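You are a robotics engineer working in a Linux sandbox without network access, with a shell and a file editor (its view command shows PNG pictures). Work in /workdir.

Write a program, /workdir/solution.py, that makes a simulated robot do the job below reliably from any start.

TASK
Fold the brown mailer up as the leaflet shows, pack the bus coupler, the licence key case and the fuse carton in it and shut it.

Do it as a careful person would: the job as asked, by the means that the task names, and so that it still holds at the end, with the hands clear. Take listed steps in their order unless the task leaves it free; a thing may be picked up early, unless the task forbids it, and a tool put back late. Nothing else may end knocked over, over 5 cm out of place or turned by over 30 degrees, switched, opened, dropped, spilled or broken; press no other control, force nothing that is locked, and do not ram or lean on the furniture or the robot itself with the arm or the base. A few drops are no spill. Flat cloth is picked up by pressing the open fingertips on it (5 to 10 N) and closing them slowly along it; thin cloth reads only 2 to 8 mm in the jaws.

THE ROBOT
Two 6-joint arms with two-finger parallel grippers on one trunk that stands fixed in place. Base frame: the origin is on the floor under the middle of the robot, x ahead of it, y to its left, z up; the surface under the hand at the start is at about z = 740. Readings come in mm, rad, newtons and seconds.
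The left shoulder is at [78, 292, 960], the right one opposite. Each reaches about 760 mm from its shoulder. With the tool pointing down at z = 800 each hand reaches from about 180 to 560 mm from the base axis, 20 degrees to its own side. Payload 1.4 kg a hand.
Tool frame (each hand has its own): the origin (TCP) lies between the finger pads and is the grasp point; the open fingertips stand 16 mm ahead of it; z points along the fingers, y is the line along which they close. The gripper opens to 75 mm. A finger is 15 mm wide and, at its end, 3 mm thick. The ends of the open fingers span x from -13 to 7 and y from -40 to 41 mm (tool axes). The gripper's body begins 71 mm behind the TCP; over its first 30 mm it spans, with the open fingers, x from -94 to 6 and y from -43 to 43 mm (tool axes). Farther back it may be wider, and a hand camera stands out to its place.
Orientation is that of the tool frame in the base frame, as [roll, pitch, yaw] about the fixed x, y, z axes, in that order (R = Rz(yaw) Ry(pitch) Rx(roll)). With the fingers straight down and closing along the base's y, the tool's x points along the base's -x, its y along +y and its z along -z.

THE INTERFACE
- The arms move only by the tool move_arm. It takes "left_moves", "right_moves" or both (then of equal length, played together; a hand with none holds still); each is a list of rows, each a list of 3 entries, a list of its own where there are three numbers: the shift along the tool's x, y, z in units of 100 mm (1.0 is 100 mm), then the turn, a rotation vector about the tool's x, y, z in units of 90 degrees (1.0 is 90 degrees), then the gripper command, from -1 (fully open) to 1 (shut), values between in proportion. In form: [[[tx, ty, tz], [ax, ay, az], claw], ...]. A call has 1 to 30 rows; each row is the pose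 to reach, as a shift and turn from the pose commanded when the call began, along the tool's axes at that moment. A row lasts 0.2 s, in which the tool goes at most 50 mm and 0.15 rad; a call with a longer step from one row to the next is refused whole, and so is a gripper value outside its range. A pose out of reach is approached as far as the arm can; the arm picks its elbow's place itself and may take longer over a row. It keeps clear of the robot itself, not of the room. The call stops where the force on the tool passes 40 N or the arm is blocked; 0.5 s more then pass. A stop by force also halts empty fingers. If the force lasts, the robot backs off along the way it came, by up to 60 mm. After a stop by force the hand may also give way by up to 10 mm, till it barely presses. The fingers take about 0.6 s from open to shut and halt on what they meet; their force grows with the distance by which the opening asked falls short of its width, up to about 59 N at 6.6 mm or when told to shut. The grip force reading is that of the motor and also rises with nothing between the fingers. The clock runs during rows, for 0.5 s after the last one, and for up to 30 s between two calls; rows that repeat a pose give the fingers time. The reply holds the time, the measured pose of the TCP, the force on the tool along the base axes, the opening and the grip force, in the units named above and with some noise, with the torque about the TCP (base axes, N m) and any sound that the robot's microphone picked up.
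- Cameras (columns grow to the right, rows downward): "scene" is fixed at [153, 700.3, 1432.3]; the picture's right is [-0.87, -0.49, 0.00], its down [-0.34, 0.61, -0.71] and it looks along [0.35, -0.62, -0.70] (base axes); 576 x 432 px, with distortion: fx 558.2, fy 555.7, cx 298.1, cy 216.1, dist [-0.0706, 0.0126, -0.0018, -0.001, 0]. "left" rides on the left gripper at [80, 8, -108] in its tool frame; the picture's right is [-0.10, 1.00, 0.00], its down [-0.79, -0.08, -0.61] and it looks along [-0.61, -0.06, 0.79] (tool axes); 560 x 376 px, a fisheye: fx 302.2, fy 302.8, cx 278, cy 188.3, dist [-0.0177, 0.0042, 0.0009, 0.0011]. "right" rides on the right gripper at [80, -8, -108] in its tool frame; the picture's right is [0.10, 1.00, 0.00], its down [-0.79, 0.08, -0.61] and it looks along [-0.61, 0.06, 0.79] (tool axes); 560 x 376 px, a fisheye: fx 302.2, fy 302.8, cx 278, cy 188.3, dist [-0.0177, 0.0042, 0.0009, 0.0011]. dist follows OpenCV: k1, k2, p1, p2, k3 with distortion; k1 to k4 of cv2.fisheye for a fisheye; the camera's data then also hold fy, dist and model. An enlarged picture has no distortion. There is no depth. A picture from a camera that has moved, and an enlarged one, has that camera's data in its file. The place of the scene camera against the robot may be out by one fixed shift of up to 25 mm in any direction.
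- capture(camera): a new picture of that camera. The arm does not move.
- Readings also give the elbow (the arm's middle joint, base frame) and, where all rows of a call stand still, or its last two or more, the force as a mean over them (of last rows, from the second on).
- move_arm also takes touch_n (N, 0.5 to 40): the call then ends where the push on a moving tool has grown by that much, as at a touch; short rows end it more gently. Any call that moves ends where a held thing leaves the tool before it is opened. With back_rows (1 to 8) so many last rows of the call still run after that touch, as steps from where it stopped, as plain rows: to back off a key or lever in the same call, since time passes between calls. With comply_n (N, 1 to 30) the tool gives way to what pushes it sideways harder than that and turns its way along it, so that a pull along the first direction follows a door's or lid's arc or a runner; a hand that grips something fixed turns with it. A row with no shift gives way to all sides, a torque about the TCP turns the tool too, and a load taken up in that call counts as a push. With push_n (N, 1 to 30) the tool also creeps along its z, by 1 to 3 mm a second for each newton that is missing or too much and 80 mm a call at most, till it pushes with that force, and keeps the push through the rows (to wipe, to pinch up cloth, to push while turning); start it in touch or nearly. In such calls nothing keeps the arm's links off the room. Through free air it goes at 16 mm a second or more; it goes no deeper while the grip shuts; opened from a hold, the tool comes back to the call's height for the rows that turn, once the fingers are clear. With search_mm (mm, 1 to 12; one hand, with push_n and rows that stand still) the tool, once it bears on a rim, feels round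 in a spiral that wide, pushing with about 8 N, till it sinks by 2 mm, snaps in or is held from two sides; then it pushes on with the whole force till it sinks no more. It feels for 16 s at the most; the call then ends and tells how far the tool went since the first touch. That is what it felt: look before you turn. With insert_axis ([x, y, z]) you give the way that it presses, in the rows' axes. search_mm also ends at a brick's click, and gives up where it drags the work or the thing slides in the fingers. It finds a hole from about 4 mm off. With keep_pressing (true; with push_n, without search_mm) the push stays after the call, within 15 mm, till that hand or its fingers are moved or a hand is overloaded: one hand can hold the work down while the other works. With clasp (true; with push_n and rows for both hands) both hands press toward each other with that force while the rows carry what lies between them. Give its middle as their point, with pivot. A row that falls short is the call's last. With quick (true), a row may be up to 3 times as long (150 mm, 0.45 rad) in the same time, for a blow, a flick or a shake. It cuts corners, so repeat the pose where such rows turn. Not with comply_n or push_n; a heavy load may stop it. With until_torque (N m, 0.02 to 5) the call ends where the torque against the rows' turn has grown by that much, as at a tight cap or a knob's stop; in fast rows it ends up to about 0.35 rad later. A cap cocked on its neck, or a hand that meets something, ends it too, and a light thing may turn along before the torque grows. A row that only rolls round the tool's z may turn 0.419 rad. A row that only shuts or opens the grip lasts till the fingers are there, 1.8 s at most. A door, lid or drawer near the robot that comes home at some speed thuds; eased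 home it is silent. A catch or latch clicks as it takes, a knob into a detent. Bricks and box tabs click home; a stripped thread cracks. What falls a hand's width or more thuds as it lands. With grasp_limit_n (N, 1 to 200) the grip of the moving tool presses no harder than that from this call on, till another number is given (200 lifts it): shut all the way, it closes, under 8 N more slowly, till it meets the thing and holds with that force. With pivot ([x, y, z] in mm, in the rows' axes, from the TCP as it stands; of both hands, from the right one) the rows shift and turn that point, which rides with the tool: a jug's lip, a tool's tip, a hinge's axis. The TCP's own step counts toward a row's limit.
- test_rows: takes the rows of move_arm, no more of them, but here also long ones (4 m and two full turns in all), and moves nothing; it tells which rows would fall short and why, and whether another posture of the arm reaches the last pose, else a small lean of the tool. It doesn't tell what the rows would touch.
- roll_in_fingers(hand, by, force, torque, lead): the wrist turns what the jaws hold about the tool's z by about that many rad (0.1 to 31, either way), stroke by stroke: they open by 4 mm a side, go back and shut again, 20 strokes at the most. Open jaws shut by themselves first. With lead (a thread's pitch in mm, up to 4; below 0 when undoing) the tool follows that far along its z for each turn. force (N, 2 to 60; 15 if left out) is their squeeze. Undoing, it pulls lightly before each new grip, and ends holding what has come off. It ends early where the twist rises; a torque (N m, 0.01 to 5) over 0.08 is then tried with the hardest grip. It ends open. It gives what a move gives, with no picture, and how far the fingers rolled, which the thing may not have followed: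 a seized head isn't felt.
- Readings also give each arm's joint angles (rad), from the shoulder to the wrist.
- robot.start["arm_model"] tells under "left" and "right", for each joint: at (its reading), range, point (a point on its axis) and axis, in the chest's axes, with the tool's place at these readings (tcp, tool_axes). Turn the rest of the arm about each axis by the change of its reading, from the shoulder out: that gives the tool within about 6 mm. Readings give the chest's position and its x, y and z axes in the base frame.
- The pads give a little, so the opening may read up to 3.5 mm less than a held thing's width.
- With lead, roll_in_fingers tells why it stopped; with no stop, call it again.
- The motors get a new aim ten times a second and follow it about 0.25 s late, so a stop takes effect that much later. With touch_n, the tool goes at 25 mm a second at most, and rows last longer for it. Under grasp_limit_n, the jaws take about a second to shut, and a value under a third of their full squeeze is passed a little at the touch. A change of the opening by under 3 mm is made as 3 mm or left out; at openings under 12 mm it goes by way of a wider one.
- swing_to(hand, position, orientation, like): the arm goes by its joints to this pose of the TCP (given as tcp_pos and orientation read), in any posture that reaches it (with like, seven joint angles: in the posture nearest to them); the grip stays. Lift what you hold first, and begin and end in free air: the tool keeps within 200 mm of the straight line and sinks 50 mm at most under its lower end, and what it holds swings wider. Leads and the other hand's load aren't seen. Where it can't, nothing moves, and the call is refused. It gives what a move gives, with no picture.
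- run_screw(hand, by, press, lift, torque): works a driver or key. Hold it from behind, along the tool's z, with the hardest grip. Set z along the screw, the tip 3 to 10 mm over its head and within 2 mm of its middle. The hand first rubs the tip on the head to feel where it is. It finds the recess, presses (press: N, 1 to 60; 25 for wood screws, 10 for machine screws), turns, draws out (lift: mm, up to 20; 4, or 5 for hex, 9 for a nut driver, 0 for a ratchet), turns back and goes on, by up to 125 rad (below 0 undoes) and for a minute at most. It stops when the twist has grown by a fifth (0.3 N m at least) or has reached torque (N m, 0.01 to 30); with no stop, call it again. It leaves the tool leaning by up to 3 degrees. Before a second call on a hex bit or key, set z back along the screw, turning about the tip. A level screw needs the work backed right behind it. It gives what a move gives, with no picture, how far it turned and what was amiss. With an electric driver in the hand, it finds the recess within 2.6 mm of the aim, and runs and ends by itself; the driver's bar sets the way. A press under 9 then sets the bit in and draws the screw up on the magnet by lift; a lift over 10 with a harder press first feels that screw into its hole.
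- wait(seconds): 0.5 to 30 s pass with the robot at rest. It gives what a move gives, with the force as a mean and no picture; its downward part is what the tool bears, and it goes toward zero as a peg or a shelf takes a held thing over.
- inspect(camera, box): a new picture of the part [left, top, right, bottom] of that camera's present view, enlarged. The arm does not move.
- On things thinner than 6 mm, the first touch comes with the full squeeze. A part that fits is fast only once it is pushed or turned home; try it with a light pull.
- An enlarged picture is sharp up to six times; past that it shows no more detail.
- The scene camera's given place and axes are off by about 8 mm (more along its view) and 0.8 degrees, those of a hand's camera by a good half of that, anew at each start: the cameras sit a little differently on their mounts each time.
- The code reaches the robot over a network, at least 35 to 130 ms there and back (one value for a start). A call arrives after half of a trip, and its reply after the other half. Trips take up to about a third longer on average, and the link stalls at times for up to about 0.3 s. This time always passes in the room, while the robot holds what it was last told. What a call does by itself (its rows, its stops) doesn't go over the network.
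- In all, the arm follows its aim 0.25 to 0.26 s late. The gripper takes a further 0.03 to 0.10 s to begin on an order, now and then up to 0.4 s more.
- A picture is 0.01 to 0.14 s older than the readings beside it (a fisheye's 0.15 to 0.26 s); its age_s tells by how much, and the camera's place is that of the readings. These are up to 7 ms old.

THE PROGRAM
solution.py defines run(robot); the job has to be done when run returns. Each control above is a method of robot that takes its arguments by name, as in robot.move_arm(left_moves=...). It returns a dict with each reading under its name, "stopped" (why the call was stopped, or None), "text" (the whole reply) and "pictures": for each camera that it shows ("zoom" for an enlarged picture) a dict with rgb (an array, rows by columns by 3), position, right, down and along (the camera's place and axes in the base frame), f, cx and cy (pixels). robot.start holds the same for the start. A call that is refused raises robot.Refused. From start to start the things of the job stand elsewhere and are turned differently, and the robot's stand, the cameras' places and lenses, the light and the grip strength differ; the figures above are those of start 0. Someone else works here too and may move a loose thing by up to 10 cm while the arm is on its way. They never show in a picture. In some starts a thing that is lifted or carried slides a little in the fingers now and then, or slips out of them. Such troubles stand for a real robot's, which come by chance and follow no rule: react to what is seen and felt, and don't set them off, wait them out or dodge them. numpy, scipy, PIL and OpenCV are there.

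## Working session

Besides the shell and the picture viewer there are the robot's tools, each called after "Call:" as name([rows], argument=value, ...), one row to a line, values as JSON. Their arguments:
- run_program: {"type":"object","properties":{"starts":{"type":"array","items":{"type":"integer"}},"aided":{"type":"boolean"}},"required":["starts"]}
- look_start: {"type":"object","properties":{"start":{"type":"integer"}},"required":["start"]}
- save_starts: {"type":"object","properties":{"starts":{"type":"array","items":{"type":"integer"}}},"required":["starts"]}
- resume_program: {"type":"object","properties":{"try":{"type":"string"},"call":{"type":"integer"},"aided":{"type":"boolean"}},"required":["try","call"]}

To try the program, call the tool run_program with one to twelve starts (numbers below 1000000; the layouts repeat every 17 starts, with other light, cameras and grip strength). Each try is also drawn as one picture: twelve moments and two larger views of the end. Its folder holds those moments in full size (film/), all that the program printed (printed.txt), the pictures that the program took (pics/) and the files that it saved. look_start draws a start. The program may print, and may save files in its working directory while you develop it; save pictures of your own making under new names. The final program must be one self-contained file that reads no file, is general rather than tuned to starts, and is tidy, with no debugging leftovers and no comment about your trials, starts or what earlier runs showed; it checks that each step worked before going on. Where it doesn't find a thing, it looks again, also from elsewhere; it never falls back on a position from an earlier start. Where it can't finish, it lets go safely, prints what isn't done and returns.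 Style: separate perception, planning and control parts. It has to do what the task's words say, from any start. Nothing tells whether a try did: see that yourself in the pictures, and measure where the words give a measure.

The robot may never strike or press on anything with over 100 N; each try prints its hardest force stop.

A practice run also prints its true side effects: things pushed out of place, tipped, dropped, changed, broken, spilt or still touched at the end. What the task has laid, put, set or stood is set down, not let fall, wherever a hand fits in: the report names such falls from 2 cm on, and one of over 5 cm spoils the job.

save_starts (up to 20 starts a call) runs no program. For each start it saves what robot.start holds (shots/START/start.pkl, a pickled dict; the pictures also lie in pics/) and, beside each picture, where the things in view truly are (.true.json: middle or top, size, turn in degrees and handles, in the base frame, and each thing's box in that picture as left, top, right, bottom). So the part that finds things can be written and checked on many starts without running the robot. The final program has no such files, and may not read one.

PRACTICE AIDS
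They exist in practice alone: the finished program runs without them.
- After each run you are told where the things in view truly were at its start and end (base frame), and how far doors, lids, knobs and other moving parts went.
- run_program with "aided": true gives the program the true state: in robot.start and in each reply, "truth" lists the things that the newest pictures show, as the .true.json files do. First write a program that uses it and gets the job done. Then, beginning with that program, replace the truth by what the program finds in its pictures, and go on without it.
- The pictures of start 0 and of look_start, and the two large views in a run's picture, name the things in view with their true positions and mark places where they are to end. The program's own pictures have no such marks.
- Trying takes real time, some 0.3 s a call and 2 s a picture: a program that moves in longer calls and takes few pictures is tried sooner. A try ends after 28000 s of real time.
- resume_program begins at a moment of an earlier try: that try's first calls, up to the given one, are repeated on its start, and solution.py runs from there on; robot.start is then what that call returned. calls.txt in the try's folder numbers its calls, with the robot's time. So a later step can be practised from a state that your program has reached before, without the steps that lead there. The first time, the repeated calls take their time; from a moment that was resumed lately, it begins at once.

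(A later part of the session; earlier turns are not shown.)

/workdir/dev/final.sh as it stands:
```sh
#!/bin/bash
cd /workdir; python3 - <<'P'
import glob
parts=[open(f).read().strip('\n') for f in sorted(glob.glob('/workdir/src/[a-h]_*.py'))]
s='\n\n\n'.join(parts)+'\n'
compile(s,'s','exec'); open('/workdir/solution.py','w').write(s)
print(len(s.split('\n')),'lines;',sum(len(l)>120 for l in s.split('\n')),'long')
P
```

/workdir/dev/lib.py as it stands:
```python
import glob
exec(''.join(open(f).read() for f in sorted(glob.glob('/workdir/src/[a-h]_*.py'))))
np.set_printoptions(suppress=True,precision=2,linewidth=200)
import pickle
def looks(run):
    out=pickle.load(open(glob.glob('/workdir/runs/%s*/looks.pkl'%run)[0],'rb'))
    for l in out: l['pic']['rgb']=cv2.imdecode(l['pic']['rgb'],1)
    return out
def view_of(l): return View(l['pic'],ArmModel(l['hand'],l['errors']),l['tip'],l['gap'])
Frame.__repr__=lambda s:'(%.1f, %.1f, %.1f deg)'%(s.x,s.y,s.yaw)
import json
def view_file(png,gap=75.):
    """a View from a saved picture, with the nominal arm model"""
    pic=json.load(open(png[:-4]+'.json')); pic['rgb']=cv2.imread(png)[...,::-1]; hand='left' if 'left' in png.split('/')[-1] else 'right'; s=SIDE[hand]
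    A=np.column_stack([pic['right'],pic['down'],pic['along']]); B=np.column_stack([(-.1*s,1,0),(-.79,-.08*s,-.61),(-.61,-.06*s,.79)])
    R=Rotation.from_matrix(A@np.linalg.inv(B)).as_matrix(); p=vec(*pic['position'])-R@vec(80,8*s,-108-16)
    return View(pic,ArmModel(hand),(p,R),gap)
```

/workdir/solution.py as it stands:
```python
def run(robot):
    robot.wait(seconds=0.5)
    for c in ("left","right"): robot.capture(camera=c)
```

Call:
resume_program(try="092_start125", call=324, aided=true)

```text
start 125: the program ran to its end; ended at 839 s after 47 calls; force stops 0; side effects: parcel box front is still touched; picture: runs/096_start125/film.png
truly, at the start (base frame, mm): brown mailer middle [346.0, 41.0, 741.0], turned -66.0 degrees; bus coupler middle [350.0, -237.0, 748.0], turned -165.0 degrees; brown mailer inside top [350.0, 43.0, 743.0], turned -66.0 degrees; licence key case middle [571.0, -109.0, 748.0], turned 35.0 degrees; fuse carton middle [446.0, 303.0, 748.0], turned 32.0 degrees; brown mailer left outer wall middle [295.0, 154.0, 741.0], turned to -0.0 degrees (shut 90.0, open 0.0); brown mailer right front ear middle [312.0, -92.0, 741.0], turned to -0.0 degrees (shut 90.0, open 0.0); brown mailer left wall top middle [279.0, 190.0, 741.0], turned to -0.0 degrees (shut 90.0, open 0.0); brown mailer left front ear middle [224.0, 104.0, 741.0], turned to -0.0 degrees (shut 90.0, open 0.0); brown mailer left inner wall middle [264.0, 224.0, 741.0], turned to -0.0 degrees (shut 90.0, open 0.0); brown mailer left back ear middle [380.0, 174.0, 741.0], turned to 0.0 degrees (shut 90.0, open 0.0); brown mailer right outer wall middle [397.0, -72.0, 741.0], turned to -0.0 degrees (shut 90.0, open 0.0); brown mailer right wall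 top middle [413.0, -107.0, 741.0], turned to -0.0 degrees (shut 90.0, open 0.0); brown mailer right inner wall middle [428.0, -142.0, 741.0], turned to -0.0 degrees (shut 90.0, open 0.0); brown mailer front wall middle [267.0, 6.0, 741.0], turned to 0.0 degrees (shut 90.0, open 0.0); brown mailer back wall middle [425.0, 77.0, 741.0], turned to -0.0 degrees (shut 90.0, open 0.0)
truly, at the end (base frame, mm): brown mailer middle [387.0, 8.0, 742.0], turned -89.0 degrees; bus coupler middle [294.0, -287.0, 748.0], turned -161.0 degrees; brown mailer inside top [391.0, 8.0, 743.0], turned -89.0 degrees; licence key case middle [609.0, -217.0, 748.0], turned 34.0 degrees; fuse carton middle [518.0, 361.0, 748.0], turned 31.0 degrees; brown mailer left front ear middle [355.0, 92.0, 776.0], turned to 89.4 degrees (shut 90.0, open 0.0); brown mailer front wall middle [334.0, 7.0, 777.0], turned to 87.6 degrees (shut 90.0, open 0.0); brown mailer left wall top middle [385.0, 93.0, 813.0], turned to 89.6 degrees (shut 90.0, open 0.0); brown mailer left inner wall middle [385.0, 89.0, 778.0], turned to 89.9 degrees (shut 90.0, open 0.0); brown mailer left outer wall middle [385.0, 96.0, 777.0], turned to 89.6 degrees (shut 90.0, open 0.0); brown mailer left back ear middle [418.0, 93.0, 778.0], turned to 89.4 degrees (shut 90.0, open 0.0); brown mailer back wall middle [442.0, 9.0, 777.0], turned to 83.3 degrees (shut 90.0, open 0.0); brown mailer right front ear middle [358.0, -78.0, 776.0], turned to 89.4 degrees (shut 90.0, open 0.0); brown mailer lid middle [452.0, 9.0, 862.0], turned to -0.0 degrees (shut 90.0, open 0.0); brown mailer left lid wing middle [450.0, 112.0, 861.0], turned to 1.1 degrees (shut 90.0, open 0.0); brown mailer right inner wall middle [388.0, -74.0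, 779.0], turned to 96.9 degrees (shut 90.0, open 0.0)
truly, parts that move: brown mailer left outer wall turns from 90 (shut) to 0 (open) degrees: -0 at the start, -0 to 89.6 on the way, 89.6 at the end; brown mailer right front ear turns from 90 (shut) to 0 (open) degrees: -0 at the start, -0 to 89.5 on the way, 89.4 at the end; brown mailer left wall top turns from 90 (shut) to 0 (open) degrees: -0 at the start, -0 to 92.4 on the way, 89.6 at the end; brown mailer left front ear turns from 90 (shut) to 0 (open) degrees: -0 at the start, -0 to 89.4 on the way, 89.4 at the end; brown mailer left inner wall turns from 90 (shut) to 0 (open) degrees: -0 at the start, -0 to 89.9 on the way, 89.9 at the end; brown mailer left back ear turns from 90 (shut) to 0 (open) degrees: 0 at the start, 0 to 89.4 on the way, 89.4 at the end; brown mailer right outer wall turns from 90 (shut) to 0 (open) degrees: -0 at the start, -0 to 90 on the way, 89.6 at the end; brown mailer right wall top turns from 90 (shut) to 0 (open) degrees: -0 at the start, -0 to 90.4 on the way, 82.4 at the end
```

```bash
cd /workdir/dev && cut -c1-200 ../runs/096_start125/out.txt; python3 lg.py 096_start125 344 368 F,B,rwt,row,riw,rfe,rbe 2>&1 | cut -c1-160
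```

```text
obs 331 r 387,-20,-1 e-1,-3,-0 B86/84 F87/87 L-3/-0
obs 343 r 393,-6,-1 e-2,-3,-0 B86/84 F88/88 L-3/-0
obs 371 r 399,4,1 e-2,-3,-0 B85/83 F89/88 L-2/-0 ro88/90 rt89/82 ri89/97
done
344  l[-55 40 45] F[-1 1 -15] g3 r[-25 -276 80] F[1 1 -1] g0 | B=84 F=88 rfe=82 riw=-1 | [0 0] 0 
345  l[-55 54 54] F[0 0 2] g3 r[-26 -276 81] F[1 1 -1] g0 | B=84 F=88 rfe=82 riw=-1 | [-1 18] 1 tilt 1
346  l[-55 54 54] F[0 0 2] g3 r[-24 -257 28] F[1 2 -1] g0 | B=84 F=88 riw=-1 rwt=29 | [-1 18] 1 tilt 1
347  l[-54 55 54] F[0 0 1] g3 r[-23 -150 23] F[1 4 -1] g0 | F=88 rbe=68 rfe=82 riw=2 row=11 rwt=36 | [ 0 20] 1 
348  l[-51 49 52] F[ 0 -2 -21] g3 r[-21 -152 23] F[1 4 -1] g0 | F=88 rbe=68 rfe=82 riw=1 row=16 rwt=35 | [ 4 12] 2 
349  l[-51 49 52] F[ 0 -2 -21] g3 r[-24 -89 69] F[0 3 -3] g0 | F=88 rbe=88 rfe=88 riw=1 row=82 rwt=31 | [ 4 13] 2 
351  l[-51 49 52] F[ 0 -2 -21] g3 r[-26 -141 25] F[0 0 0] g0 | F=88 rbe=85 rfe=89 riw=1 row=44 rwt=31 | [ 4 12] 2 
352  l[-51 49 52] F[ 0 -2 -21] g3 r[-26 -274 59] F[0 0 0] g0 | B=83 F=88 rfe=89 riw=1 | [ 4 12] 2 
353  l[-51 49 52] F[ 0 -2 -21] g3 r[-49 -264 115] F[0 -1 1] g72 | B=83 F=88 rfe=89 riw=1 | [ 4 12] 2 
354  l[-51 49 52] F[ 0 -2 -21] g3 r[-16 -120 46] F[0 2 -1] g72 | F=88 rbe=85 rfe=89 riw=2 row=69 rwt=32 | [ 4 12] 2 
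355  l[-51 49 52] F[ 0 -2 -21] g3 r[-16 -86 74] F[0 1 0] g72 | F=88 rbe=88 rfe=89 riw=2 row=82 rwt=36 | [ 4 12] 2 
356  l[-51 49 52] F[ 0 -2 -21] g3 r[24 -70 31] F[1 -2 -1] g29 | B=83 F=88 rbe=89 rfe=89 riw=72 row=89 rwt=90 | [ 4 12] 2 
357  l[-50 47 52] F[ 0 -2 -20] g3 r[26 -75 33] F[1 -2 -1] g8 | F=88 rbe=90 rfe=90 riw=112 row=90 rwt=68 | [ 5 11] 2 
358  l[-50 47 52] F[ 0 -2 -20] g3 r[26 -75 33] F[1 -2 -1] g9 | F=88 rbe=90 rfe=90 riw=112 row=90 rwt=68 | [ 5 11] 2 
359  l[-50 47 52] F[ 0 -2 -20] g3 r[24 -77 17] F[ 2 -1 -17] g9 | B=83 F=88 rbe=89 rfe=89 riw=90 row=90 rwt=90 | [ 6 11] 2  click
360  l[-50 47 52] F[ 0 -2 -20] g3 r[24 -76 16] F[ 3 -1 -16] g13 | B=83 F=88 rbe=89 rfe=89 riw=89 row=90 rwt=90 | [ 6 11] 2 
361  l[-50 47 52] F[ 0 -1 -20] g3 r[25 -77 24] F[-2 -2 4] g14 | F=88 rbe=89 rfe=89 riw=92 row=90 rwt=88 | [ 6 11] 2 
362  l[-50 47 52] F[ 0 -1 -20] g3 r[26 -84 25] F[-2 -1 3] g30 | F=88 rbe=89 rfe=89 riw=92 row=90 rwt=87 | [ 6 10] 2 
363  l[-50 47 52] F[ 0 -1 -20] g3 r[-49 -86 116] F[-1 0 2] g29 | B=83 F=88 rfe=89 riw=97 row=90 rwt=82 | [ 5 10] 2 
364  l[-50 47 52] F[ 0 -1 -20] g3 | B=83 F=88 rfe=89 riw=97 | [ 5 10] 2 
365  l[-50 47 52] F[ 0 -1 -20] g3 r[ 12 -233 190] F[0 0 0] g75 | B=83 F=88 rfe=89 riw=97 | [ 6 10] 2 
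367  l[-50 47 52] F[ 0 -1 -20] g3 r[-19 -143 213] F[0 0 1] g75 | B=83 F=88 rfe=89 riw=97 rwt=82 | [ 6 10] 2 
```

```bash
cd /workdir
dev/final.sh && python3 -m pyflakes solution.py 2>&1 | head; cp solution.py bak/solution_097.py; rm -rf bak/src_097; cp -r src bak/src_097
```

```text
2037 lines; 0 long
python3.13: No module named pyflakes
```

Call:
run_program(starts=[126,127,128,129,130,131,132,133,134,135,137,138])

```text
start 126: the program ran to its end; ended at 1016 s after 476 calls; force stops 0; side effects: none; picture: runs/097_start126/film.png
truly, at the start (base frame, mm): brown mailer middle [434.0, -3.0, 741.0], turned -60.0 degrees; bus coupler middle [349.0, -296.0, 748.0], turned 136.0 degrees; brown mailer inside top [438.0, -1.0, 743.0], turned -60.0 degrees; licence key case middle [646.0, -298.0, 748.0], turned -129.0 degrees; fuse carton middle [598.0, 267.0, 748.0], turned -44.0 degrees; brown mailer left wall top middle [353.0, 138.0, 741.0], turned to -0.0 degrees (shut 90.0, open 0.0); brown mailer left front ear middle [306.0, 48.0, 741.0], turned to -0.0 degrees (shut 90.0, open 0.0); brown mailer left outer wall middle [373.0, 105.0, 741.0], turned to -0.0 degrees (shut 90.0, open 0.0); brown mailer left inner wall middle [335.0, 171.0, 741.0], turned to -0.0 degrees (shut 90.0, open 0.0); brown mailer left back ear middle [455.0, 133.0, 741.0], turned to 0.0 degrees (shut 90.0, open 0.0); brown mailer front wall middle [359.0, -46.0, 741.0], turned to 0.0 degrees (shut 90.0, open 0.0); brown mailer right front ear middle [413.0, -139.0, 741.0], turned to -0.0 degrees (shut 90.0, open 0.0); brown mailer back wall middle [510.0, 40.0, 741.0], turned to -0.0 degrees (shut 90.0, open 0.0); brown mailer left lid wing middle [532.0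, 172.0, 741.0], turned to 0.0 degrees (shut 90.0, open 0.0); brown mailer right outer wall middle [496.0, -111.0, 741.0], turned to -0.0 degrees (shut 90.0, open 0.0); brown mailer right wall top middle [515.0, -144.0, 741.0], turned to -0.0 degrees (shut 90.0, open 0.0)
truly, at the end (base frame, mm): brown mailer middle [394.0, 0.0, 741.0], turned -88.0 degrees; brown mailer inside top [398.0, 0.0, 743.0], turned -88.0 degrees; licence key case middle [400.0, 2.0, 767.0], turned -87.0 degrees; fuse carton middle [400.0, -7.0, 783.0], turned -87.0 degrees; brown mailer left wall top middle [391.0, 85.0, 813.0], turned to 88.5 degrees (shut 90.0, open 0.0); brown mailer right wall top middle [397.0, -85.0, 812.0], turned to 91.7 degrees (shut 90.0, open 0.0); earplugs middle [352.0, -560.0, 762.0], turned -90.0 degrees; brown mailer left outer wall middle [391.0, 88.0, 777.0], turned to 89.6 degrees (shut 90.0, open 0.0); brown mailer right outer wall middle [398.0, -89.0, 777.0], turned to 89.6 degrees (shut 90.0, open 0.0); brown mailer left inner wall middle [391.0, 81.0, 778.0], turned to 90.9 degrees (shut 90.0, open 0.0); brown mailer right inner wall middle [397.0, -81.0, 778.0], turned to 87.7 degrees (shut 90.0, open 0.0); brown mailer right lid wing middle [399.0, -76.0, 784.0], turned to 91.6 degrees (shut 90.0, open 0.0); brown mailer left lid wing middle [393.0, 76.0, 784.0], turned to 92.0 degrees (shut 90.0, open 0.0); brown mailer lid middle [394.0, 0.0, 810.0], turned to 91.6 degrees (shut 90.0, open 0.0); brown mailer front wall middle [342.0, -2.0, 777.0], turned to 89.3 degrees (shut 90.0, open 0.0); brown mailer tuck flap middle [345.0, -2.0, 776.0], turned to 88.1 degrees (shut 90.0, open 0.0)
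truly, parts that move: brown mailer left wall top turns from 90 (shut) to 0 (open) degrees: -0 at the start, -0 to 93.2 on the way, 88.5 at the end; brown mailer left front ear turns from 90 (shut) to 0 (open) degrees: -0 at the start, -10.4 to 153.1 on the way, 89.5 at the end; brown mailer left outer wall turns from 90 (shut) to 0 (open) degrees: -0 at the start, -0.2 to 90.3 on the way, 89.6 at the end; brown mailer left inner wall turns from 90 (shut) to 0 (open) degrees: -0 at the start, -0 to 112.6 on the way, 90.9 at the end; brown mailer left back ear turns from 90 (shut) to 0 (open) degrees: 0 at the start, -26.2 to 149.4 on the way, 89.5 at the end; brown mailer front wall turns from 90 (shut) to 0 (open) degrees: 0 at the start, 0 to 140.1 on the way, 89.3 at the end; brown mailer right front ear turns from 90 (shut) to 0 (open) degrees: -0 at the start, -10.4 to 148.4 on the way, 89.5 at the end; brown mailer back wall turns from 90 (shut) to 0 (open) degrees: -0 at the start, -0 to 146.1 on the way, 91.1 at the end
The mailer is folded, packed and shut.

start 127: the program ran to its end; ended at 1004 s after 475 calls; force stops 0; side effects: none; picture: runs/097_start127/film.png
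truly, at the start (base frame, mm): brown mailer middle [350.0, -95.0, 741.0], turned -68.0 degrees; bus coupler middle [263.0, -373.0, 748.0], turned 20.0 degrees; brown mailer inside top [354.0, -94.0, 743.0], turned -68.0 degrees; licence key case middle [538.0, -314.0, 748.0], turned 62.0 degrees; fuse carton middle [331.0, 236.0, 748.0], turned 119.0 degrees; brown mailer left wall top middle [289.0, 56.0, 741.0], turned to -0.0 degrees (shut 90.0, open 0.0); brown mailer left outer wall middle [304.0, 20.0, 741.0], turned to -0.0 degrees (shut 90.0, open 0.0); brown mailer left inner wall middle [275.0, 91.0, 741.0], turned to -0.0 degrees (shut 90.0, open 0.0); brown mailer left front ear middle [230.0, -27.0, 741.0], turned to -0.0 degrees (shut 90.0, open 0.0); brown mailer right front ear middle [311.0, -227.0, 741.0], turned to -0.0 degrees (shut 90.0, open 0.0); brown mailer left back ear middle [389.0, 37.0, 741.0], turned to 0.0 degrees (shut 90.0, open 0.0); brown mailer right outer wall middle [396.0, -210.0, 741.0], turned to -0.0 degrees (shut 90.0, open 0.0); brown mailer right wall top middle [411.0, -246.0, 741.0], turned to -0.0 degrees (shut 90.0, open 0.0); brown mailer front wall middle [270.0, -128.0, 741.0], turned to 0.0 degrees (shut 90.0, open 0.0); brown mailer right inner wall middle [425.0, -281.0, 741.0], turned to -0.0 degrees (shut 90.0, open 0.0); brown mailer back wall middle [431.0, -62.0, 741.0], turned to -0.0 degrees (shut 90.0, open 0.0)
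truly, at the end (base frame, mm): brown mailer middle [387.0, 5.0, 741.0], turned -90.0 degrees; brown mailer inside top [391.0, 5.0, 743.0], turned -90.0 degrees; licence key case middle [390.0, 4.0, 767.0], turned 92.0 degrees; fuse carton middle [392.0, -1.0, 783.0], turned 93.0 degrees; brown mailer left wall top middle [387.0, 90.0, 813.0], turned to 88.7 degrees (shut 90.0, open 0.0); brown mailer right wall top middle [387.0, -80.0, 812.0], turned to 90.8 degrees (shut 90.0, open 0.0); brown mailer left outer wall middle [387.0, 94.0, 777.0], turned to 89.6 degrees (shut 90.0, open 0.0); brown mailer left inner wall middle [387.0, 87.0, 778.0], turned to 90.7 degrees (shut 90.0, open 0.0); brown mailer left lid wing middle [389.0, 81.0, 784.0], turned to 92.9 degrees (shut 90.0, open 0.0); black terminal plug middle [465.0, 482.0, 751.0], turned -96.0 degrees; folded blue t-shirt middle [395.0, -562.0, 771.0], turned -89.0 degrees; brown mailer right outer wall middle [387.0, -83.0, 777.0], turned to 89.6 degrees (shut 90.0, open 0.0); brown mailer right inner wall middle [387.0, -76.0, 778.0], turned to 88.6 degrees (shut 90.0, open 0.0); brown mailer right lid wing middle [389.0, -71.0, 784.0], turned to 91.8 degrees (shut 90.0, open 0.0); folded blue t-shirt middle [398.0, -558.0, 750.0], turned -91.0 degrees; earplugs middle [202.0, -610.0, 762.0], turned -90.0 degrees
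truly, parts that move: brown mailer left wall top turns from 90 (shut) to 0 (open) degrees: -0 at the start, -0 to 94.6 on the way, 88.7 at the end; brown mailer left outer wall turns from 90 (shut) to 0 (open) degrees: -0 at the start, -0 to 90.3 on the way, 89.6 at the end; brown mailer left inner wall turns from 90 (shut) to 0 (open) degrees: -0 at the start, -0 to 112 on the way, 90.7 at the end; brown mailer left front ear turns from 90 (shut) to 0 (open) degrees: -0 at the start, -12.4 to 149.8 on the way, 89.5 at the end; brown mailer right front ear turns from 90 (shut) to 0 (open) degrees: -0 at the start, -12.4 to 154.2 on the way, 89.5 at the end; brown mailer left back ear turns from 90 (shut) to 0 (open) degrees: 0 at the start, -25.5 to 151.1 on the way, 89.5 at the end; brown mailer right outer wall turns from 90 (shut) to 0 (open) degrees: -0 at the start, -0 to 90.3 on the way, 89.6 at the end; brown mailer right wall top turns from 90 (shut) to 0 (open) degrees: -0 at the start, -0 to 97.2 on the way, 90.8 at the end
The mailer is folded, packed and shut.

start 128: the program ran to its end; ended at 972 s after 462 calls; force stops 0; side effects: none; picture: runs/097_start128/film.png
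truly, at the start (base frame, mm): brown mailer middle [403.0, 153.0, 741.0], turned -62.0 degrees; bus coupler middle [359.0, -181.0, 748.0], turned -37.0 degrees; brown mailer inside top [407.0, 155.0, 743.0], turned -62.0 degrees; licence key case middle [547.0, -155.0, 748.0], turned -163.0 degrees; fuse carton middle [697.0, 395.0, 748.0], turned 154.0 degrees; brown mailer left outer wall middle [345.0, 262.0, 741.0], turned to -0.0 degrees (shut 90.0, open 0.0); brown mailer left front ear middle [277.0, 207.0, 741.0], turned to -0.0 degrees (shut 90.0, open 0.0); brown mailer left wall top middle [327.0, 296.0, 741.0], turned to -0.0 degrees (shut 90.0, open 0.0); brown mailer front wall middle [327.0, 112.0, 741.0], turned to 0.0 degrees (shut 90.0, open 0.0); brown mailer left back ear middle [428.0, 288.0, 741.0], turned to 0.0 degrees (shut 90.0, open 0.0); brown mailer left inner wall middle [309.0, 330.0, 741.0], turned to -0.0 degrees (shut 90.0, open 0.0); brown mailer right front ear middle [379.0, 17.0, 741.0], turned to -0.0 degrees (shut 90.0, open 0.0); brown mailer back wall middle [480.0, 194.0, 741.0], turned to -0.0 degrees (shut 90.0, open 0.0); brown mailer left lid wing middle [506.0, 325.0, 741.0], turned to 0.0 degrees (shut 90.0, open 0.0); brown mailer right outer wall middle [462.0, 43.0, 741.0], turned to -0.0 degrees (shut 90.0, open 0.0); brown mailer right wall top middle [480.0, 9.0, 741.0], turned to -0.0 degrees (shut 90.0, open 0.0)
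truly, at the end (base frame, mm): brown mailer middle [399.0, 0.0, 741.0], turned -88.0 degrees; bus coupler middle [407.0, 1.0, 751.0], turned 92.0 degrees; brown mailer inside top [403.0, 0.0, 743.0], turned -88.0 degrees; licence key case middle [405.0, -1.0, 767.0], turned -88.0 degrees; fuse carton middle [401.0, -3.0, 783.0], turned 93.0 degrees; earplugs middle [302.0, -460.0, 762.0], turned -90.0 degrees; brown mailer left wall top middle [396.0, 85.0, 813.0], turned to 88.7 degrees (shut 90.0, open 0.0); folded blue t-shirt middle [495.0, -412.0, 771.0], turned -89.0 degrees; brown mailer right wall top middle [401.0, -85.0, 813.0], turned to 87.6 degrees (shut 90.0, open 0.0); folded blue t-shirt middle [498.0, -408.0, 750.0], turned -91.0 degrees; brown mailer left outer wall middle [396.0, 89.0, 777.0], turned to 89.6 degrees (shut 90.0, open 0.0); brown mailer left inner wall middle [396.0, 81.0, 778.0], turned to 90.7 degrees (shut 90.0, open 0.0); brown mailer left lid wing middle [399.0, 77.0, 784.0], turned to 91.1 degrees (shut 90.0, open 0.0); brown mailer right outer wall middle [401.0, -88.0, 777.0], turned to 89.6 degrees (shut 90.0, open 0.0); brown mailer right inner wall middle [401.0, -81.0, 778.0], turned to 91.9 degrees (shut 90.0, open 0.0); brown mailer right lid wing middle [403.0, -76.0, 784.0], turned to 91.8 degrees (shut 90.0, open 0.0)
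truly, parts that move: brown mailer left outer wall turns from 90 (shut) to 0 (open) degrees: -0 at the start, -0 to 90.3 on the way, 89.6 at the end; brown mailer left front ear turns from 90 (shut) to 0 (open) degrees: -0 at the start, -8.1 to 157.5 on the way, 89.5 at the end; brown mailer left wall top turns from 90 (shut) to 0 (open) degrees: -0 at the start, -0 to 93.4 on the way, 88.7 at the end; brown mailer front wall turns from 90 (shut) to 0 (open) degrees: 0 at the start, 0 to 139 on the way, 89.3 at the end; brown mailer left back ear turns from 90 (shut) to 0 (open) degrees: 0 at the start, -25.6 to 148.6 on the way, 89.5 at the end; brown mailer left inner wall turns from 90 (shut) to 0 (open) degrees: -0 at the start, -0 to 111.8 on the way, 90.7 at the end; brown mailer right front ear turns from 90 (shut) to 0 (open) degrees: -0 at the start, -8.1 to 150 on the way, 89.5 at the end; brown mailer back wall turns from 90 (shut) to 0 (open) degrees: -0 at the start, -0 to 145.9 on the way, 91.1 at the end
The mailer is folded, packed and shut.

start 129: the program ran to its end; ended at 990 s after 473 calls; force stops 0; side effects: none; picture: runs/097_start129/film.png
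truly, at the start (base frame, mm): brown mailer middle [407.0, 117.0, 741.0], turned -96.0 degrees; bus coupler middle [555.0, -187.0, 748.0], turned 165.0 degrees; brown mailer inside top [411.0, 117.0, 743.0], turned -96.0 degrees; licence key case middle [351.0, -192.0, 748.0], turned -108.0 degrees; fuse carton middle [566.0, 302.0, 748.0], turned -129.0 degrees; brown mailer front wall middle [321.0, 126.0, 741.0], turned to 0.0 degrees (shut 90.0, open 0.0); brown mailer left front ear middle [333.0, 233.0, 741.0], turned to -0.0 degrees (shut 90.0, open 0.0); brown mailer right front ear middle [312.0, 18.0, 741.0], turned to -0.0 degrees (shut 90.0, open 0.0); brown mailer right inner wall middle [388.0, -83.0, 741.0], turned to -0.0 degrees (shut 90.0, open 0.0); brown mailer right wall top middle [391.0, -45.0, 741.0], turned to -0.0 degrees (shut 90.0, open 0.0); brown mailer left outer wall middle [419.0, 240.0, 741.0], turned to -0.0 degrees (shut 90.0, open 0.0); brown mailer right outer wall middle [395.0, -6.0, 741.0], turned to -0.0 degrees (shut 90.0, open 0.0); brown mailer left wall top middle [423.0, 279.0, 741.0], turned to -0.0 degrees (shut 90.0, open 0.0); brown mailer left inner wall middle [427.0, 317.0, 741.0], turned to -0.0 degrees (shut 90.0, open 0.0); brown mailer back wall middle [494.0, 108.0, 741.0], turned to -0.0 degrees (shut 90.0, open 0.0); brown mailer left back ear middle [503.0, 216.0, 741.0], turned to 0.0 degrees (shut 90.0, open 0.0)
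truly, at the end (base frame, mm): brown mailer middle [398.0, -4.0, 741.0], turned -90.0 degrees; brown mailer inside top [402.0, -4.0, 743.0], turned -90.0 degrees; licence key case middle [398.0, -2.0, 767.0], turned -88.0 degrees; fuse carton middle [400.0, -9.0, 783.0], turned 91.0 degrees; earplugs middle [302.0, -460.0, 762.0], turned -90.0 degrees; brown mailer right wall top middle [399.0, -89.0, 813.0], turned to 89.6 degrees (shut 90.0, open 0.0); folded blue t-shirt middle [495.0, -412.0, 771.0], turned -89.0 degrees; brown mailer left wall top middle [398.0, 82.0, 813.0], turned to 89.8 degrees (shut 90.0, open 0.0); folded blue t-shirt middle [498.0, -408.0, 750.0], turned -91.0 degrees; brown mailer right outer wall middle [399.0, -92.0, 777.0], turned to 89.6 degrees (shut 90.0, open 0.0); brown mailer left outer wall middle [398.0, 85.0, 777.0], turned to 89.6 degrees (shut 90.0, open 0.0); brown mailer right inner wall middle [399.0, -85.0, 778.0], turned to 89.8 degrees (shut 90.0, open 0.0); brown mailer right lid wing middle [401.0, -80.0, 784.0], turned to 91.5 degrees (shut 90.0, open 0.0); brown mailer left inner wall middle [398.0, 78.0, 778.0], turned to 89.6 degrees (shut 90.0, open 0.0); brown mailer left lid wing middle [400.0, 73.0, 784.0], turned to 91.0 degrees (shut 90.0, open 0.0); brown mailer lid middle [398.0, -4.0, 810.0], turned to 91.6 degrees (shut 90.0, open 0.0)
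truly, parts that move: brown mailer front wall turns from 90 (shut) to 0 (open) degrees: 0 at the start, 0 to 140.1 on the way, 89.3 at the end; brown mailer left front ear turns from 90 (shut) to 0 (open) degrees: -0 at the start, -10.4 to 151 on the way, 89.5 at the end; brown mailer right front ear turns from 90 (shut) to 0 (open) degrees: -0 at the start, -10.4 to 153.4 on the way, 89.5 at the end; brown mailer right inner wall turns from 90 (shut) to 0 (open) degrees: -0 at the start, -0 to 110.9 on the way, 89.8 at the end; brown mailer right wall top turns from 90 (shut) to 0 (open) degrees: -0 at the start, -0 to 96 on the way, 89.6 at the end; brown mailer left outer wall turns from 90 (shut) to 0 (open) degrees: -0 at the start, -0 to 90.3 on the way, 89.6 at the end; brown mailer right outer wall turns from 90 (shut) to 0 (open) degrees: -0 at the start, -0 to 90.3 on the way, 89.6 at the end; brown mailer left wall top turns from 90 (shut) to 0 (open) degrees: -0 at the start, -0 to 94.7 on the way, 89.8 at the end
The mailer is folded, packed and shut.

start 130: the program ran to its end; ended at 1136 s after 519 calls; force stops 1, the hardest at 40 N; side effects: none; picture: runs/097_start130/film.png
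truly, at the start (base frame, mm): brown mailer middle [321.0, -25.0, 741.0], turned -61.0 degrees; bus coupler middle [292.0, -301.0, 748.0], turned 17.0 degrees; brown mailer inside top [324.0, -23.0, 743.0], turned -61.0 degrees; licence key case middle [429.0, -309.0, 748.0], turned -86.0 degrees; fuse carton middle [584.0, 208.0, 748.0], turned -153.0 degrees; brown mailer right front ear middle [299.0, -160.0, 741.0], turned to -0.0 degrees (shut 90.0, open 0.0); brown mailer right wall top middle [400.0, -166.0, 741.0], turned to -0.0 degrees (shut 90.0, open 0.0); brown mailer right inner wall middle [419.0, -200.0, 741.0], turned to -0.0 degrees (shut 90.0, open 0.0); brown mailer left outer wall middle [260.0, 84.0, 741.0], turned to -0.0 degrees (shut 90.0, open 0.0); brown mailer right outer wall middle [381.0, -133.0, 741.0], turned to -0.0 degrees (shut 90.0, open 0.0); brown mailer left wall top middle [241.0, 117.0, 741.0], turned to -0.0 degrees (shut 90.0, open 0.0); brown mailer left inner wall middle [222.0, 151.0, 741.0], turned to -0.0 degrees (shut 90.0, open 0.0); brown mailer left back ear middle [342.0, 111.0, 741.0], turned to 0.0 degrees (shut 90.0, open 0.0); brown mailer left front ear middle [193.0, 28.0, 741.0], turned to -0.0 degrees (shut 90.0, open 0.0); brown mailer front wall middle [245.0, -67.0, 741.0], turned to 0.0 degrees (shut 90.0, open 0.0); brown mailer back wall middle [397.0, 18.0, 741.0], turned to -0.0 degrees (shut 90.0, open 0.0)
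truly, at the end (base frame, mm): brown mailer middle [378.0, 2.0, 741.0], turned -87.0 degrees; licence key case middle [379.0, 0.0, 767.0], turned 93.0 degrees; fuse carton middle [383.0, -2.0, 783.0], turned 92.0 degrees; folded blue t-shirt middle [395.0, -512.0, 771.0], turned -89.0 degrees; brown mailer left wall top middle [374.0, 87.0, 813.0], turned to 89.6 degrees (shut 90.0, open 0.0); earplugs middle [202.0, -560.0, 762.0], turned -90.0 degrees; brown mailer right wall top middle [382.0, -84.0, 813.0], turned to 89.0 degrees (shut 90.0, open 0.0); folded blue t-shirt middle [398.0, -508.0, 750.0], turned -91.0 degrees; brown mailer left outer wall middle [374.0, 90.0, 777.0], turned to 89.6 degrees (shut 90.0, open 0.0); brown mailer left inner wall middle [375.0, 83.0, 778.0], turned to 89.8 degrees (shut 90.0, open 0.0); brown mailer left lid wing middle [377.0, 78.0, 784.0], turned to 92.2 degrees (shut 90.0, open 0.0); brown mailer right outer wall middle [382.0, -87.0, 777.0], turned to 89.6 degrees (shut 90.0, open 0.0); brown mailer right inner wall middle [382.0, -80.0, 778.0], turned to 90.4 degrees (shut 90.0, open 0.0); brown mailer right lid wing middle [384.0, -75.0, 784.0], turned to 90.6 degrees (shut 90.0, open 0.0); black terminal plug middle [465.0, 532.0, 751.0], turned -96.0 degrees; brown mailer lid middle [378.0, 2.0, 810.0], turned to 91.6 degrees (shut 90.0, open 0.0)
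truly, parts that move: brown mailer right front ear turns from 90 (shut) to 0 (open) degrees: -0 at the start, -10.6 to 155.1 on the way, 89.5 at the end; brown mailer right wall top turns from 90 (shut) to 0 (open) degrees: -0 at the start, -0 to 96.4 on the way, 89 at the end; brown mailer right inner wall turns from 90 (shut) to 0 (open) degrees: -0 at the start, -0 to 110.7 on the way, 90.4 at the end; brown mailer left outer wall turns from 90 (shut) to 0 (open) degrees: -0 at the start, -0 to 90.3 on the way, 89.6 at the end; brown mailer right outer wall turns from 90 (shut) to 0 (open) degrees: -0 at the start, -0 to 90.3 on the way, 89.6 at the end; brown mailer left wall top turns from 90 (shut) to 0 (open) degrees: -0 at the start, -0.1 to 94.6 on the way, 89.6 at the end; brown mailer left inner wall turns from 90 (shut) to 0 (open) degrees: -0 at the start, -0.1 to 110.9 on the way, 89.8 at the end; brown mailer left back ear turns from 90 (shut) to 0 (open) degrees: 0 at the start, -25.9 to 151.1 on the way, 89.5 at the end
Letting go while folding the left outer: the side flap still lies on the table
The mailer is folded, packed and shut.

start 131: the program ran to its end; ended at 1165 s after 541 calls; force stops 0; side effects: none; picture: runs/097_start131/film.png
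truly, at the start (base frame, mm): brown mailer middle [506.0, 98.0, 741.0], turned 62.0 degrees; bus coupler middle [301.0, -159.0, 748.0], turned -120.0 degrees; brown mailer inside top [502.0, 100.0, 743.0], turned 62.0 degrees; licence key case middle [451.0, -189.0, 748.0], turned 101.0 degrees; fuse carton middle [546.0, 451.0, 748.0], turned 115.0 degrees; brown mailer lid middle [353.0, 178.0, 741.0], turned to -0.0 degrees (shut 90.0, open 0.0); brown mailer tuck flap middle [280.0, 216.0, 741.0], turned to -0.0 degrees (shut 90.0, open 0.0); brown mailer back wall middle [428.0, 138.0, 741.0], turned to -0.0 degrees (shut 90.0, open 0.0); brown mailer left lid wing middle [306.0, 86.0, 741.0], turned to 0.0 degrees (shut 90.0, open 0.0); brown mailer right lid wing middle [401.0, 269.0, 741.0], turned to 0.0 degrees (shut 90.0, open 0.0); brown mailer left back ear middle [380.0, 42.0, 741.0], turned to 0.0 degrees (shut 90.0, open 0.0); brown mailer right back ear middle [479.0, 233.0, 741.0], turned to 0.0 degrees (shut 90.0, open 0.0); brown mailer left inner wall middle [413.0, -80.0, 741.0], turned to -0.0 degrees (shut 90.0, open 0.0); brown mailer left wall top middle [430.0, -46.0, 741.0], turned to -0.0 degrees (shut 90.0, open 0.0); brown mailer left outer wall middle [448.0, -12.0, 741.0], turned to -0.0 degrees (shut 90.0, open 0.0); brown mailer right outer wall middle [563.0, 208.0, 741.0], turned to -0.0 degrees (shut 90.0, open 0.0)
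truly, at the end (base frame, mm): brown mailer middle [381.0, 7.0, 741.0], turned -86.0 degrees; brown mailer inside top [385.0, 8.0, 743.0], turned -86.0 degrees; licence key case middle [384.0, 5.0, 767.0], turned 93.0 degrees; fuse carton middle [381.0, 1.0, 783.0], turned 93.0 degrees; earplugs middle [302.0, -460.0, 762.0], turned -90.0 degrees; brown mailer left wall top middle [375.0, 93.0, 813.0], turned to 89.1 degrees (shut 90.0, open 0.0); brown mailer right wall top middle [386.0, -78.0, 813.0], turned to 88.2 degrees (shut 90.0, open 0.0); folded blue t-shirt middle [496.0, -412.0, 771.0], turned -89.0 degrees; brown mailer left outer wall middle [375.0, 96.0, 777.0], turned to 89.6 degrees (shut 90.0, open 0.0); brown mailer left inner wall middle [376.0, 89.0, 778.0], turned to 90.3 degrees (shut 90.0, open 0.0); brown mailer left lid wing middle [378.0, 84.0, 784.0], turned to 91.3 degrees (shut 90.0, open 0.0); brown mailer right outer wall middle [386.0, -81.0, 777.0], turned to 89.6 degrees (shut 90.0, open 0.0); folded blue t-shirt middle [498.0, -408.0, 750.0], turned -91.0 degrees; brown mailer right inner wall middle [386.0, -74.0, 778.0], turned to 91.2 degrees (shut 90.0, open 0.0); brown mailer right lid wing middle [388.0, -69.0, 784.0], turned to 90.9 degrees (shut 90.0, open 0.0); brown mailer lid middle [381.0, 7.0, 810.0], turned to 91.6 degrees (shut 90.0, open 0.0)
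truly, parts that move: brown mailer lid turns from 90 (shut) to 0 (open) degrees: -0 at the start, -6.5 to 91.6 on the way, 91.6 at the end; brown mailer tuck flap turns from 90 (shut) to 0 (open) degrees: -0 at the start, -0 to 115 on the way, 88.1 at the end; brown mailer back wall turns from 90 (shut) to 0 (open) degrees: -0 at the start, -0 to 146.6 on the way, 91.1 at the end; brown mailer left lid wing turns from 90 (shut) to 0 (open) degrees: 0 at the start, 0 to 155.1 on the way, 91.3 at the end; brown mailer right lid wing turns from 90 (shut) to 0 (open) degrees: 0 at the start, 0 to 155 on the way, 90.9 at the end; brown mailer left back ear turns from 90 (shut) to 0 (open) degrees: 0 at the start, -27.7 to 144.7 on the way, 89.5 at the end; brown mailer right back ear turns from 90 (shut) to 0 (open) degrees: 0 at the start, -27.7 to 142.4 on the way, 89.5 at the end; brown mailer left inner wall turns from 90 (shut) to 0 (open) degrees: -0 at the start, -0 to 111.5 on the way, 90.3 at the end
Letting go while packing the licence key case: stopped in row 6 (right hand): the held thing left the tool; the commanded pose is now the measured one
The mailer is folded, packed and shut.

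start 132: the program ran to its end; ended at 1001 s after 475 calls; force stops 0; side effects: none; picture: runs/097_start132/film.png
truly, at the start (base frame, mm): brown mailer middle [463.0, 64.0, 741.0], turned 124.0 degrees; bus coupler middle [301.0, -253.0, 748.0], turned -111.0 degrees; brown mailer inside top [460.0, 62.0, 743.0], turned 124.0 degrees; licence key case middle [500.0, -251.0, 748.0], turned 60.0 degrees; fuse carton middle [461.0, 307.0, 748.0], turned 95.0 degrees; brown mailer left lid wing middle [380.0, -118.0, 741.0], turned to 0.0 degrees (shut 90.0, open 0.0); brown mailer left back ear middle [453.0, -73.0, 741.0], turned to 0.0 degrees (shut 90.0, open 0.0); brown mailer lid middle [321.0, -33.0, 741.0], turned to -0.0 degrees (shut 90.0, open 0.0); brown mailer tuck flap middle [253.0, -79.0, 741.0], turned to -0.0 degrees (shut 90.0, open 0.0); brown mailer right lid wing middle [263.0, 52.0, 741.0], turned to 0.0 degrees (shut 90.0, open 0.0); brown mailer back wall middle [391.0, 15.0, 741.0], turned to -0.0 degrees (shut 90.0, open 0.0); brown mailer right back ear middle [332.0, 105.0, 741.0], turned to 0.0 degrees (shut 90.0, open 0.0); brown mailer left outer wall middle [533.0, -38.0, 741.0], turned to -0.0 degrees (shut 90.0, open 0.0); brown mailer left wall top middle [555.0, -70.0, 741.0], turned to -0.0 degrees (shut 90.0, open 0.0); brown mailer left inner wall middle [577.0, -102.0, 741.0], turned to -0.0 degrees (shut 90.0, open 0.0); brown mailer right wall top middle [371.0, 198.0, 741.0], turned to -0.0 degrees (shut 90.0, open 0.0)
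truly, at the end (base frame, mm): brown mailer middle [406.0, 4.0, 741.0], turned -85.0 degrees; licence key case middle [409.0, 6.0, 767.0], turned 96.0 degrees; fuse carton middle [410.0, -1.0, 783.0], turned 96.0 degrees; folded blue t-shirt middle [395.0, -462.0, 771.0], turned -89.0 degrees; folded blue t-shirt middle [398.0, -458.0, 750.0], turned -91.0 degrees; earplugs middle [202.0, -510.0, 762.0], turned -90.0 degrees; brown mailer left wall top middle [399.0, 89.0, 813.0], turned to 88.8 degrees (shut 90.0, open 0.0); brown mailer right wall top middle [413.0, -81.0, 813.0], turned to 88.8 degrees (shut 90.0, open 0.0); brown mailer left outer wall middle [399.0, 93.0, 777.0], turned to 89.6 degrees (shut 90.0, open 0.0); brown mailer left inner wall middle [399.0, 85.0, 778.0], turned to 90.6 degrees (shut 90.0, open 0.0); brown mailer left lid wing middle [402.0, 81.0, 784.0], turned to 91.6 degrees (shut 90.0, open 0.0); brown mailer right outer wall middle [413.0, -84.0, 777.0], turned to 89.6 degrees (shut 90.0, open 0.0); brown mailer right inner wall middle [412.0, -77.0, 778.0], turned to 90.6 degrees (shut 90.0, open 0.0); brown mailer right lid wing middle [414.0, -72.0, 784.0], turned to 91.1 degrees (shut 90.0, open 0.0); black terminal plug middle [465.0, 582.0, 751.0], turned -96.0 degrees; brown mailer lid middle [406.0, 4.0, 810.0], turned to 91.6 degrees (shut 90.0, open 0.0)
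truly, parts that move: brown mailer left lid wing turns from 90 (shut) to 0 (open) degrees: 0 at the start, 0 to 155.6 on the way, 91.6 at the end; brown mailer left back ear turns from 90 (shut) to 0 (open) degrees: 0 at the start, -23.6 to 152.7 on the way, 89.5 at the end; brown mailer lid turns from 90 (shut) to 0 (open) degrees: -0 at the start, -4.9 to 91.7 on the way, 91.6 at the end; brown mailer tuck flap turns from 90 (shut) to 0 (open) degrees: -0 at the start, -0 to 121.8 on the way, 88 at the end; brown mailer right lid wing turns from 90 (shut) to 0 (open) degrees: 0 at the start, 0 to 155.7 on the way, 91.1 at the end; brown mailer back wall turns from 90 (shut) to 0 (open) degrees: -0 at the start, -0 to 145.2 on the way, 91 at the end; brown mailer right back ear turns from 90 (shut) to 0 (open) degrees: 0 at the start, -23.6 to 144.5 on the way, 89.5 at the end; brown mailer left outer wall turns from 90 (shut) to 0 (open) degrees: -0 at the start, -0 to 90.4 on the way, 89.6 at the end
The mailer is folded, packed and shut.

start 133: the program ran to its end; ended at 1036 s after 475 calls; force stops 0; side effects: none; picture: runs/097_start133/film.png
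truly, at the start (base frame, mm): brown mailer middle [437.0, -77.0, 741.0], turned -55.0 degrees; bus coupler middle [336.0, -365.0, 748.0], turned 114.0 degrees; brown mailer inside top [440.0, -74.0, 743.0], turned -55.0 degrees; licence key case middle [458.0, -339.0, 748.0], turned -165.0 degrees; fuse carton middle [471.0, 195.0, 748.0], turned -151.0 degrees; brown mailer left inner wall middle [321.0, 87.0, 741.0], turned to -0.0 degrees (shut 90.0, open 0.0); brown mailer left wall top middle [343.0, 56.0, 741.0], turned to -0.0 degrees (shut 90.0, open 0.0); brown mailer left front ear middle [305.0, -38.0, 741.0], turned to -0.0 degrees (shut 90.0, open 0.0); brown mailer left outer wall middle [366.0, 25.0, 741.0], turned to -0.0 degrees (shut 90.0, open 0.0); brown mailer right front ear middle [429.0, -214.0, 741.0], turned to -0.0 degrees (shut 90.0, open 0.0); brown mailer front wall middle [366.0, -127.0, 741.0], turned to 0.0 degrees (shut 90.0, open 0.0); brown mailer left back ear middle [445.0, 61.0, 741.0], turned to 0.0 degrees (shut 90.0, open 0.0); brown mailer right outer wall middle [508.0, -178.0, 741.0], turned to -0.0 degrees (shut 90.0, open 0.0); brown mailer right wall top middle [531.0, -210.0, 741.0], turned to -0.0 degrees (shut 90.0, open 0.0); brown mailer back wall middle [508.0, -27.0, 741.0], turned to -0.0 degrees (shut 90.0, open 0.0); brown mailer left lid wing middle [518.0, 106.0, 741.0], turned to 0.0 degrees (shut 90.0, open 0.0)
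truly, at the end (base frame, mm): brown mailer middle [392.0, 2.0, 741.0], turned -83.0 degrees; licence key case middle [397.0, 3.0, 767.0], turned -81.0 degrees; fuse carton middle [397.0, -4.0, 783.0], turned 97.0 degrees; brown mailer left wall top middle [382.0, 87.0, 813.0], turned to 88.3 degrees (shut 90.0, open 0.0); brown mailer right wall top middle [402.0, -83.0, 812.0], turned to 91.3 degrees (shut 90.0, open 0.0); brown mailer left outer wall middle [381.0, 90.0, 777.0], turned to 89.6 degrees (shut 90.0, open 0.0); brown mailer left inner wall middle [382.0, 83.0, 778.0], turned to 91.2 degrees (shut 90.0, open 0.0); brown mailer left lid wing middle [385.0, 78.0, 784.0], turned to 90.9 degrees (shut 90.0, open 0.0); brown mailer right outer wall middle [402.0, -86.0, 777.0], turned to 89.6 degrees (shut 90.0, open 0.0); brown mailer right inner wall middle [401.0, -79.0, 778.0], turned to 88.1 degrees (shut 90.0, open 0.0); brown mailer right lid wing middle [403.0, -73.0, 784.0], turned to 92.2 degrees (shut 90.0, open 0.0); earplugs middle [302.0, -610.0, 762.0], turned -90.0 degrees; folded blue t-shirt middle [495.0, -562.0, 771.0], turned -89.0 degrees; brown mailer lid middle [392.0, 2.0, 810.0], turned to 91.7 degrees (shut 90.0, open 0.0); brown mailer front wall middle [340.0, -4.0, 777.0], turned to 89.4 degrees (shut 90.0, open 0.0); brown mailer tuck flap middle [343.0, -4.0, 776.0], turned to 88.0 degrees (shut 90.0, open 0.0)
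truly, parts that move: brown mailer left inner wall turns from 90 (shut) to 0 (open) degrees: -0 at the start, -0 to 112 on the way, 91.2 at the end; brown mailer left wall top turns from 90 (shut) to 0 (open) degrees: -0 at the start, -0 to 91.4 on the way, 88.3 at the end; brown mailer left front ear turns from 90 (shut) to 0 (open) degrees: -0 at the start, -11.4 to 154.7 on the way, 89.5 at the end; brown mailer left outer wall turns from 90 (shut) to 0 (open) degrees: -0 at the start, -0 to 90.3 on the way, 89.6 at the end; brown mailer right front ear turns from 90 (shut) to 0 (open) degrees: -0 at the start, -11.4 to 150.3 on the way, 89.5 at the end; brown mailer front wall turns from 90 (shut) to 0 (open) degrees: 0 at the start, 0 to 140.6 on the way, 89.4 at the end; brown mailer left back ear turns from 90 (shut) to 0 (open) degrees: 0 at the start, -24.1 to 152.5 on the way, 89.5 at the end; brown mailer right outer wall turns from 90 (shut) to 0 (open) degrees: -0 at the start, -0 to 90.3 on the way, 89.6 at the end
The mailer is folded, packed and shut.

start 134: the program ran to its end; ended at 1069 s after 508 calls; force stops 0; side effects: none; picture: runs/097_start134/film.png
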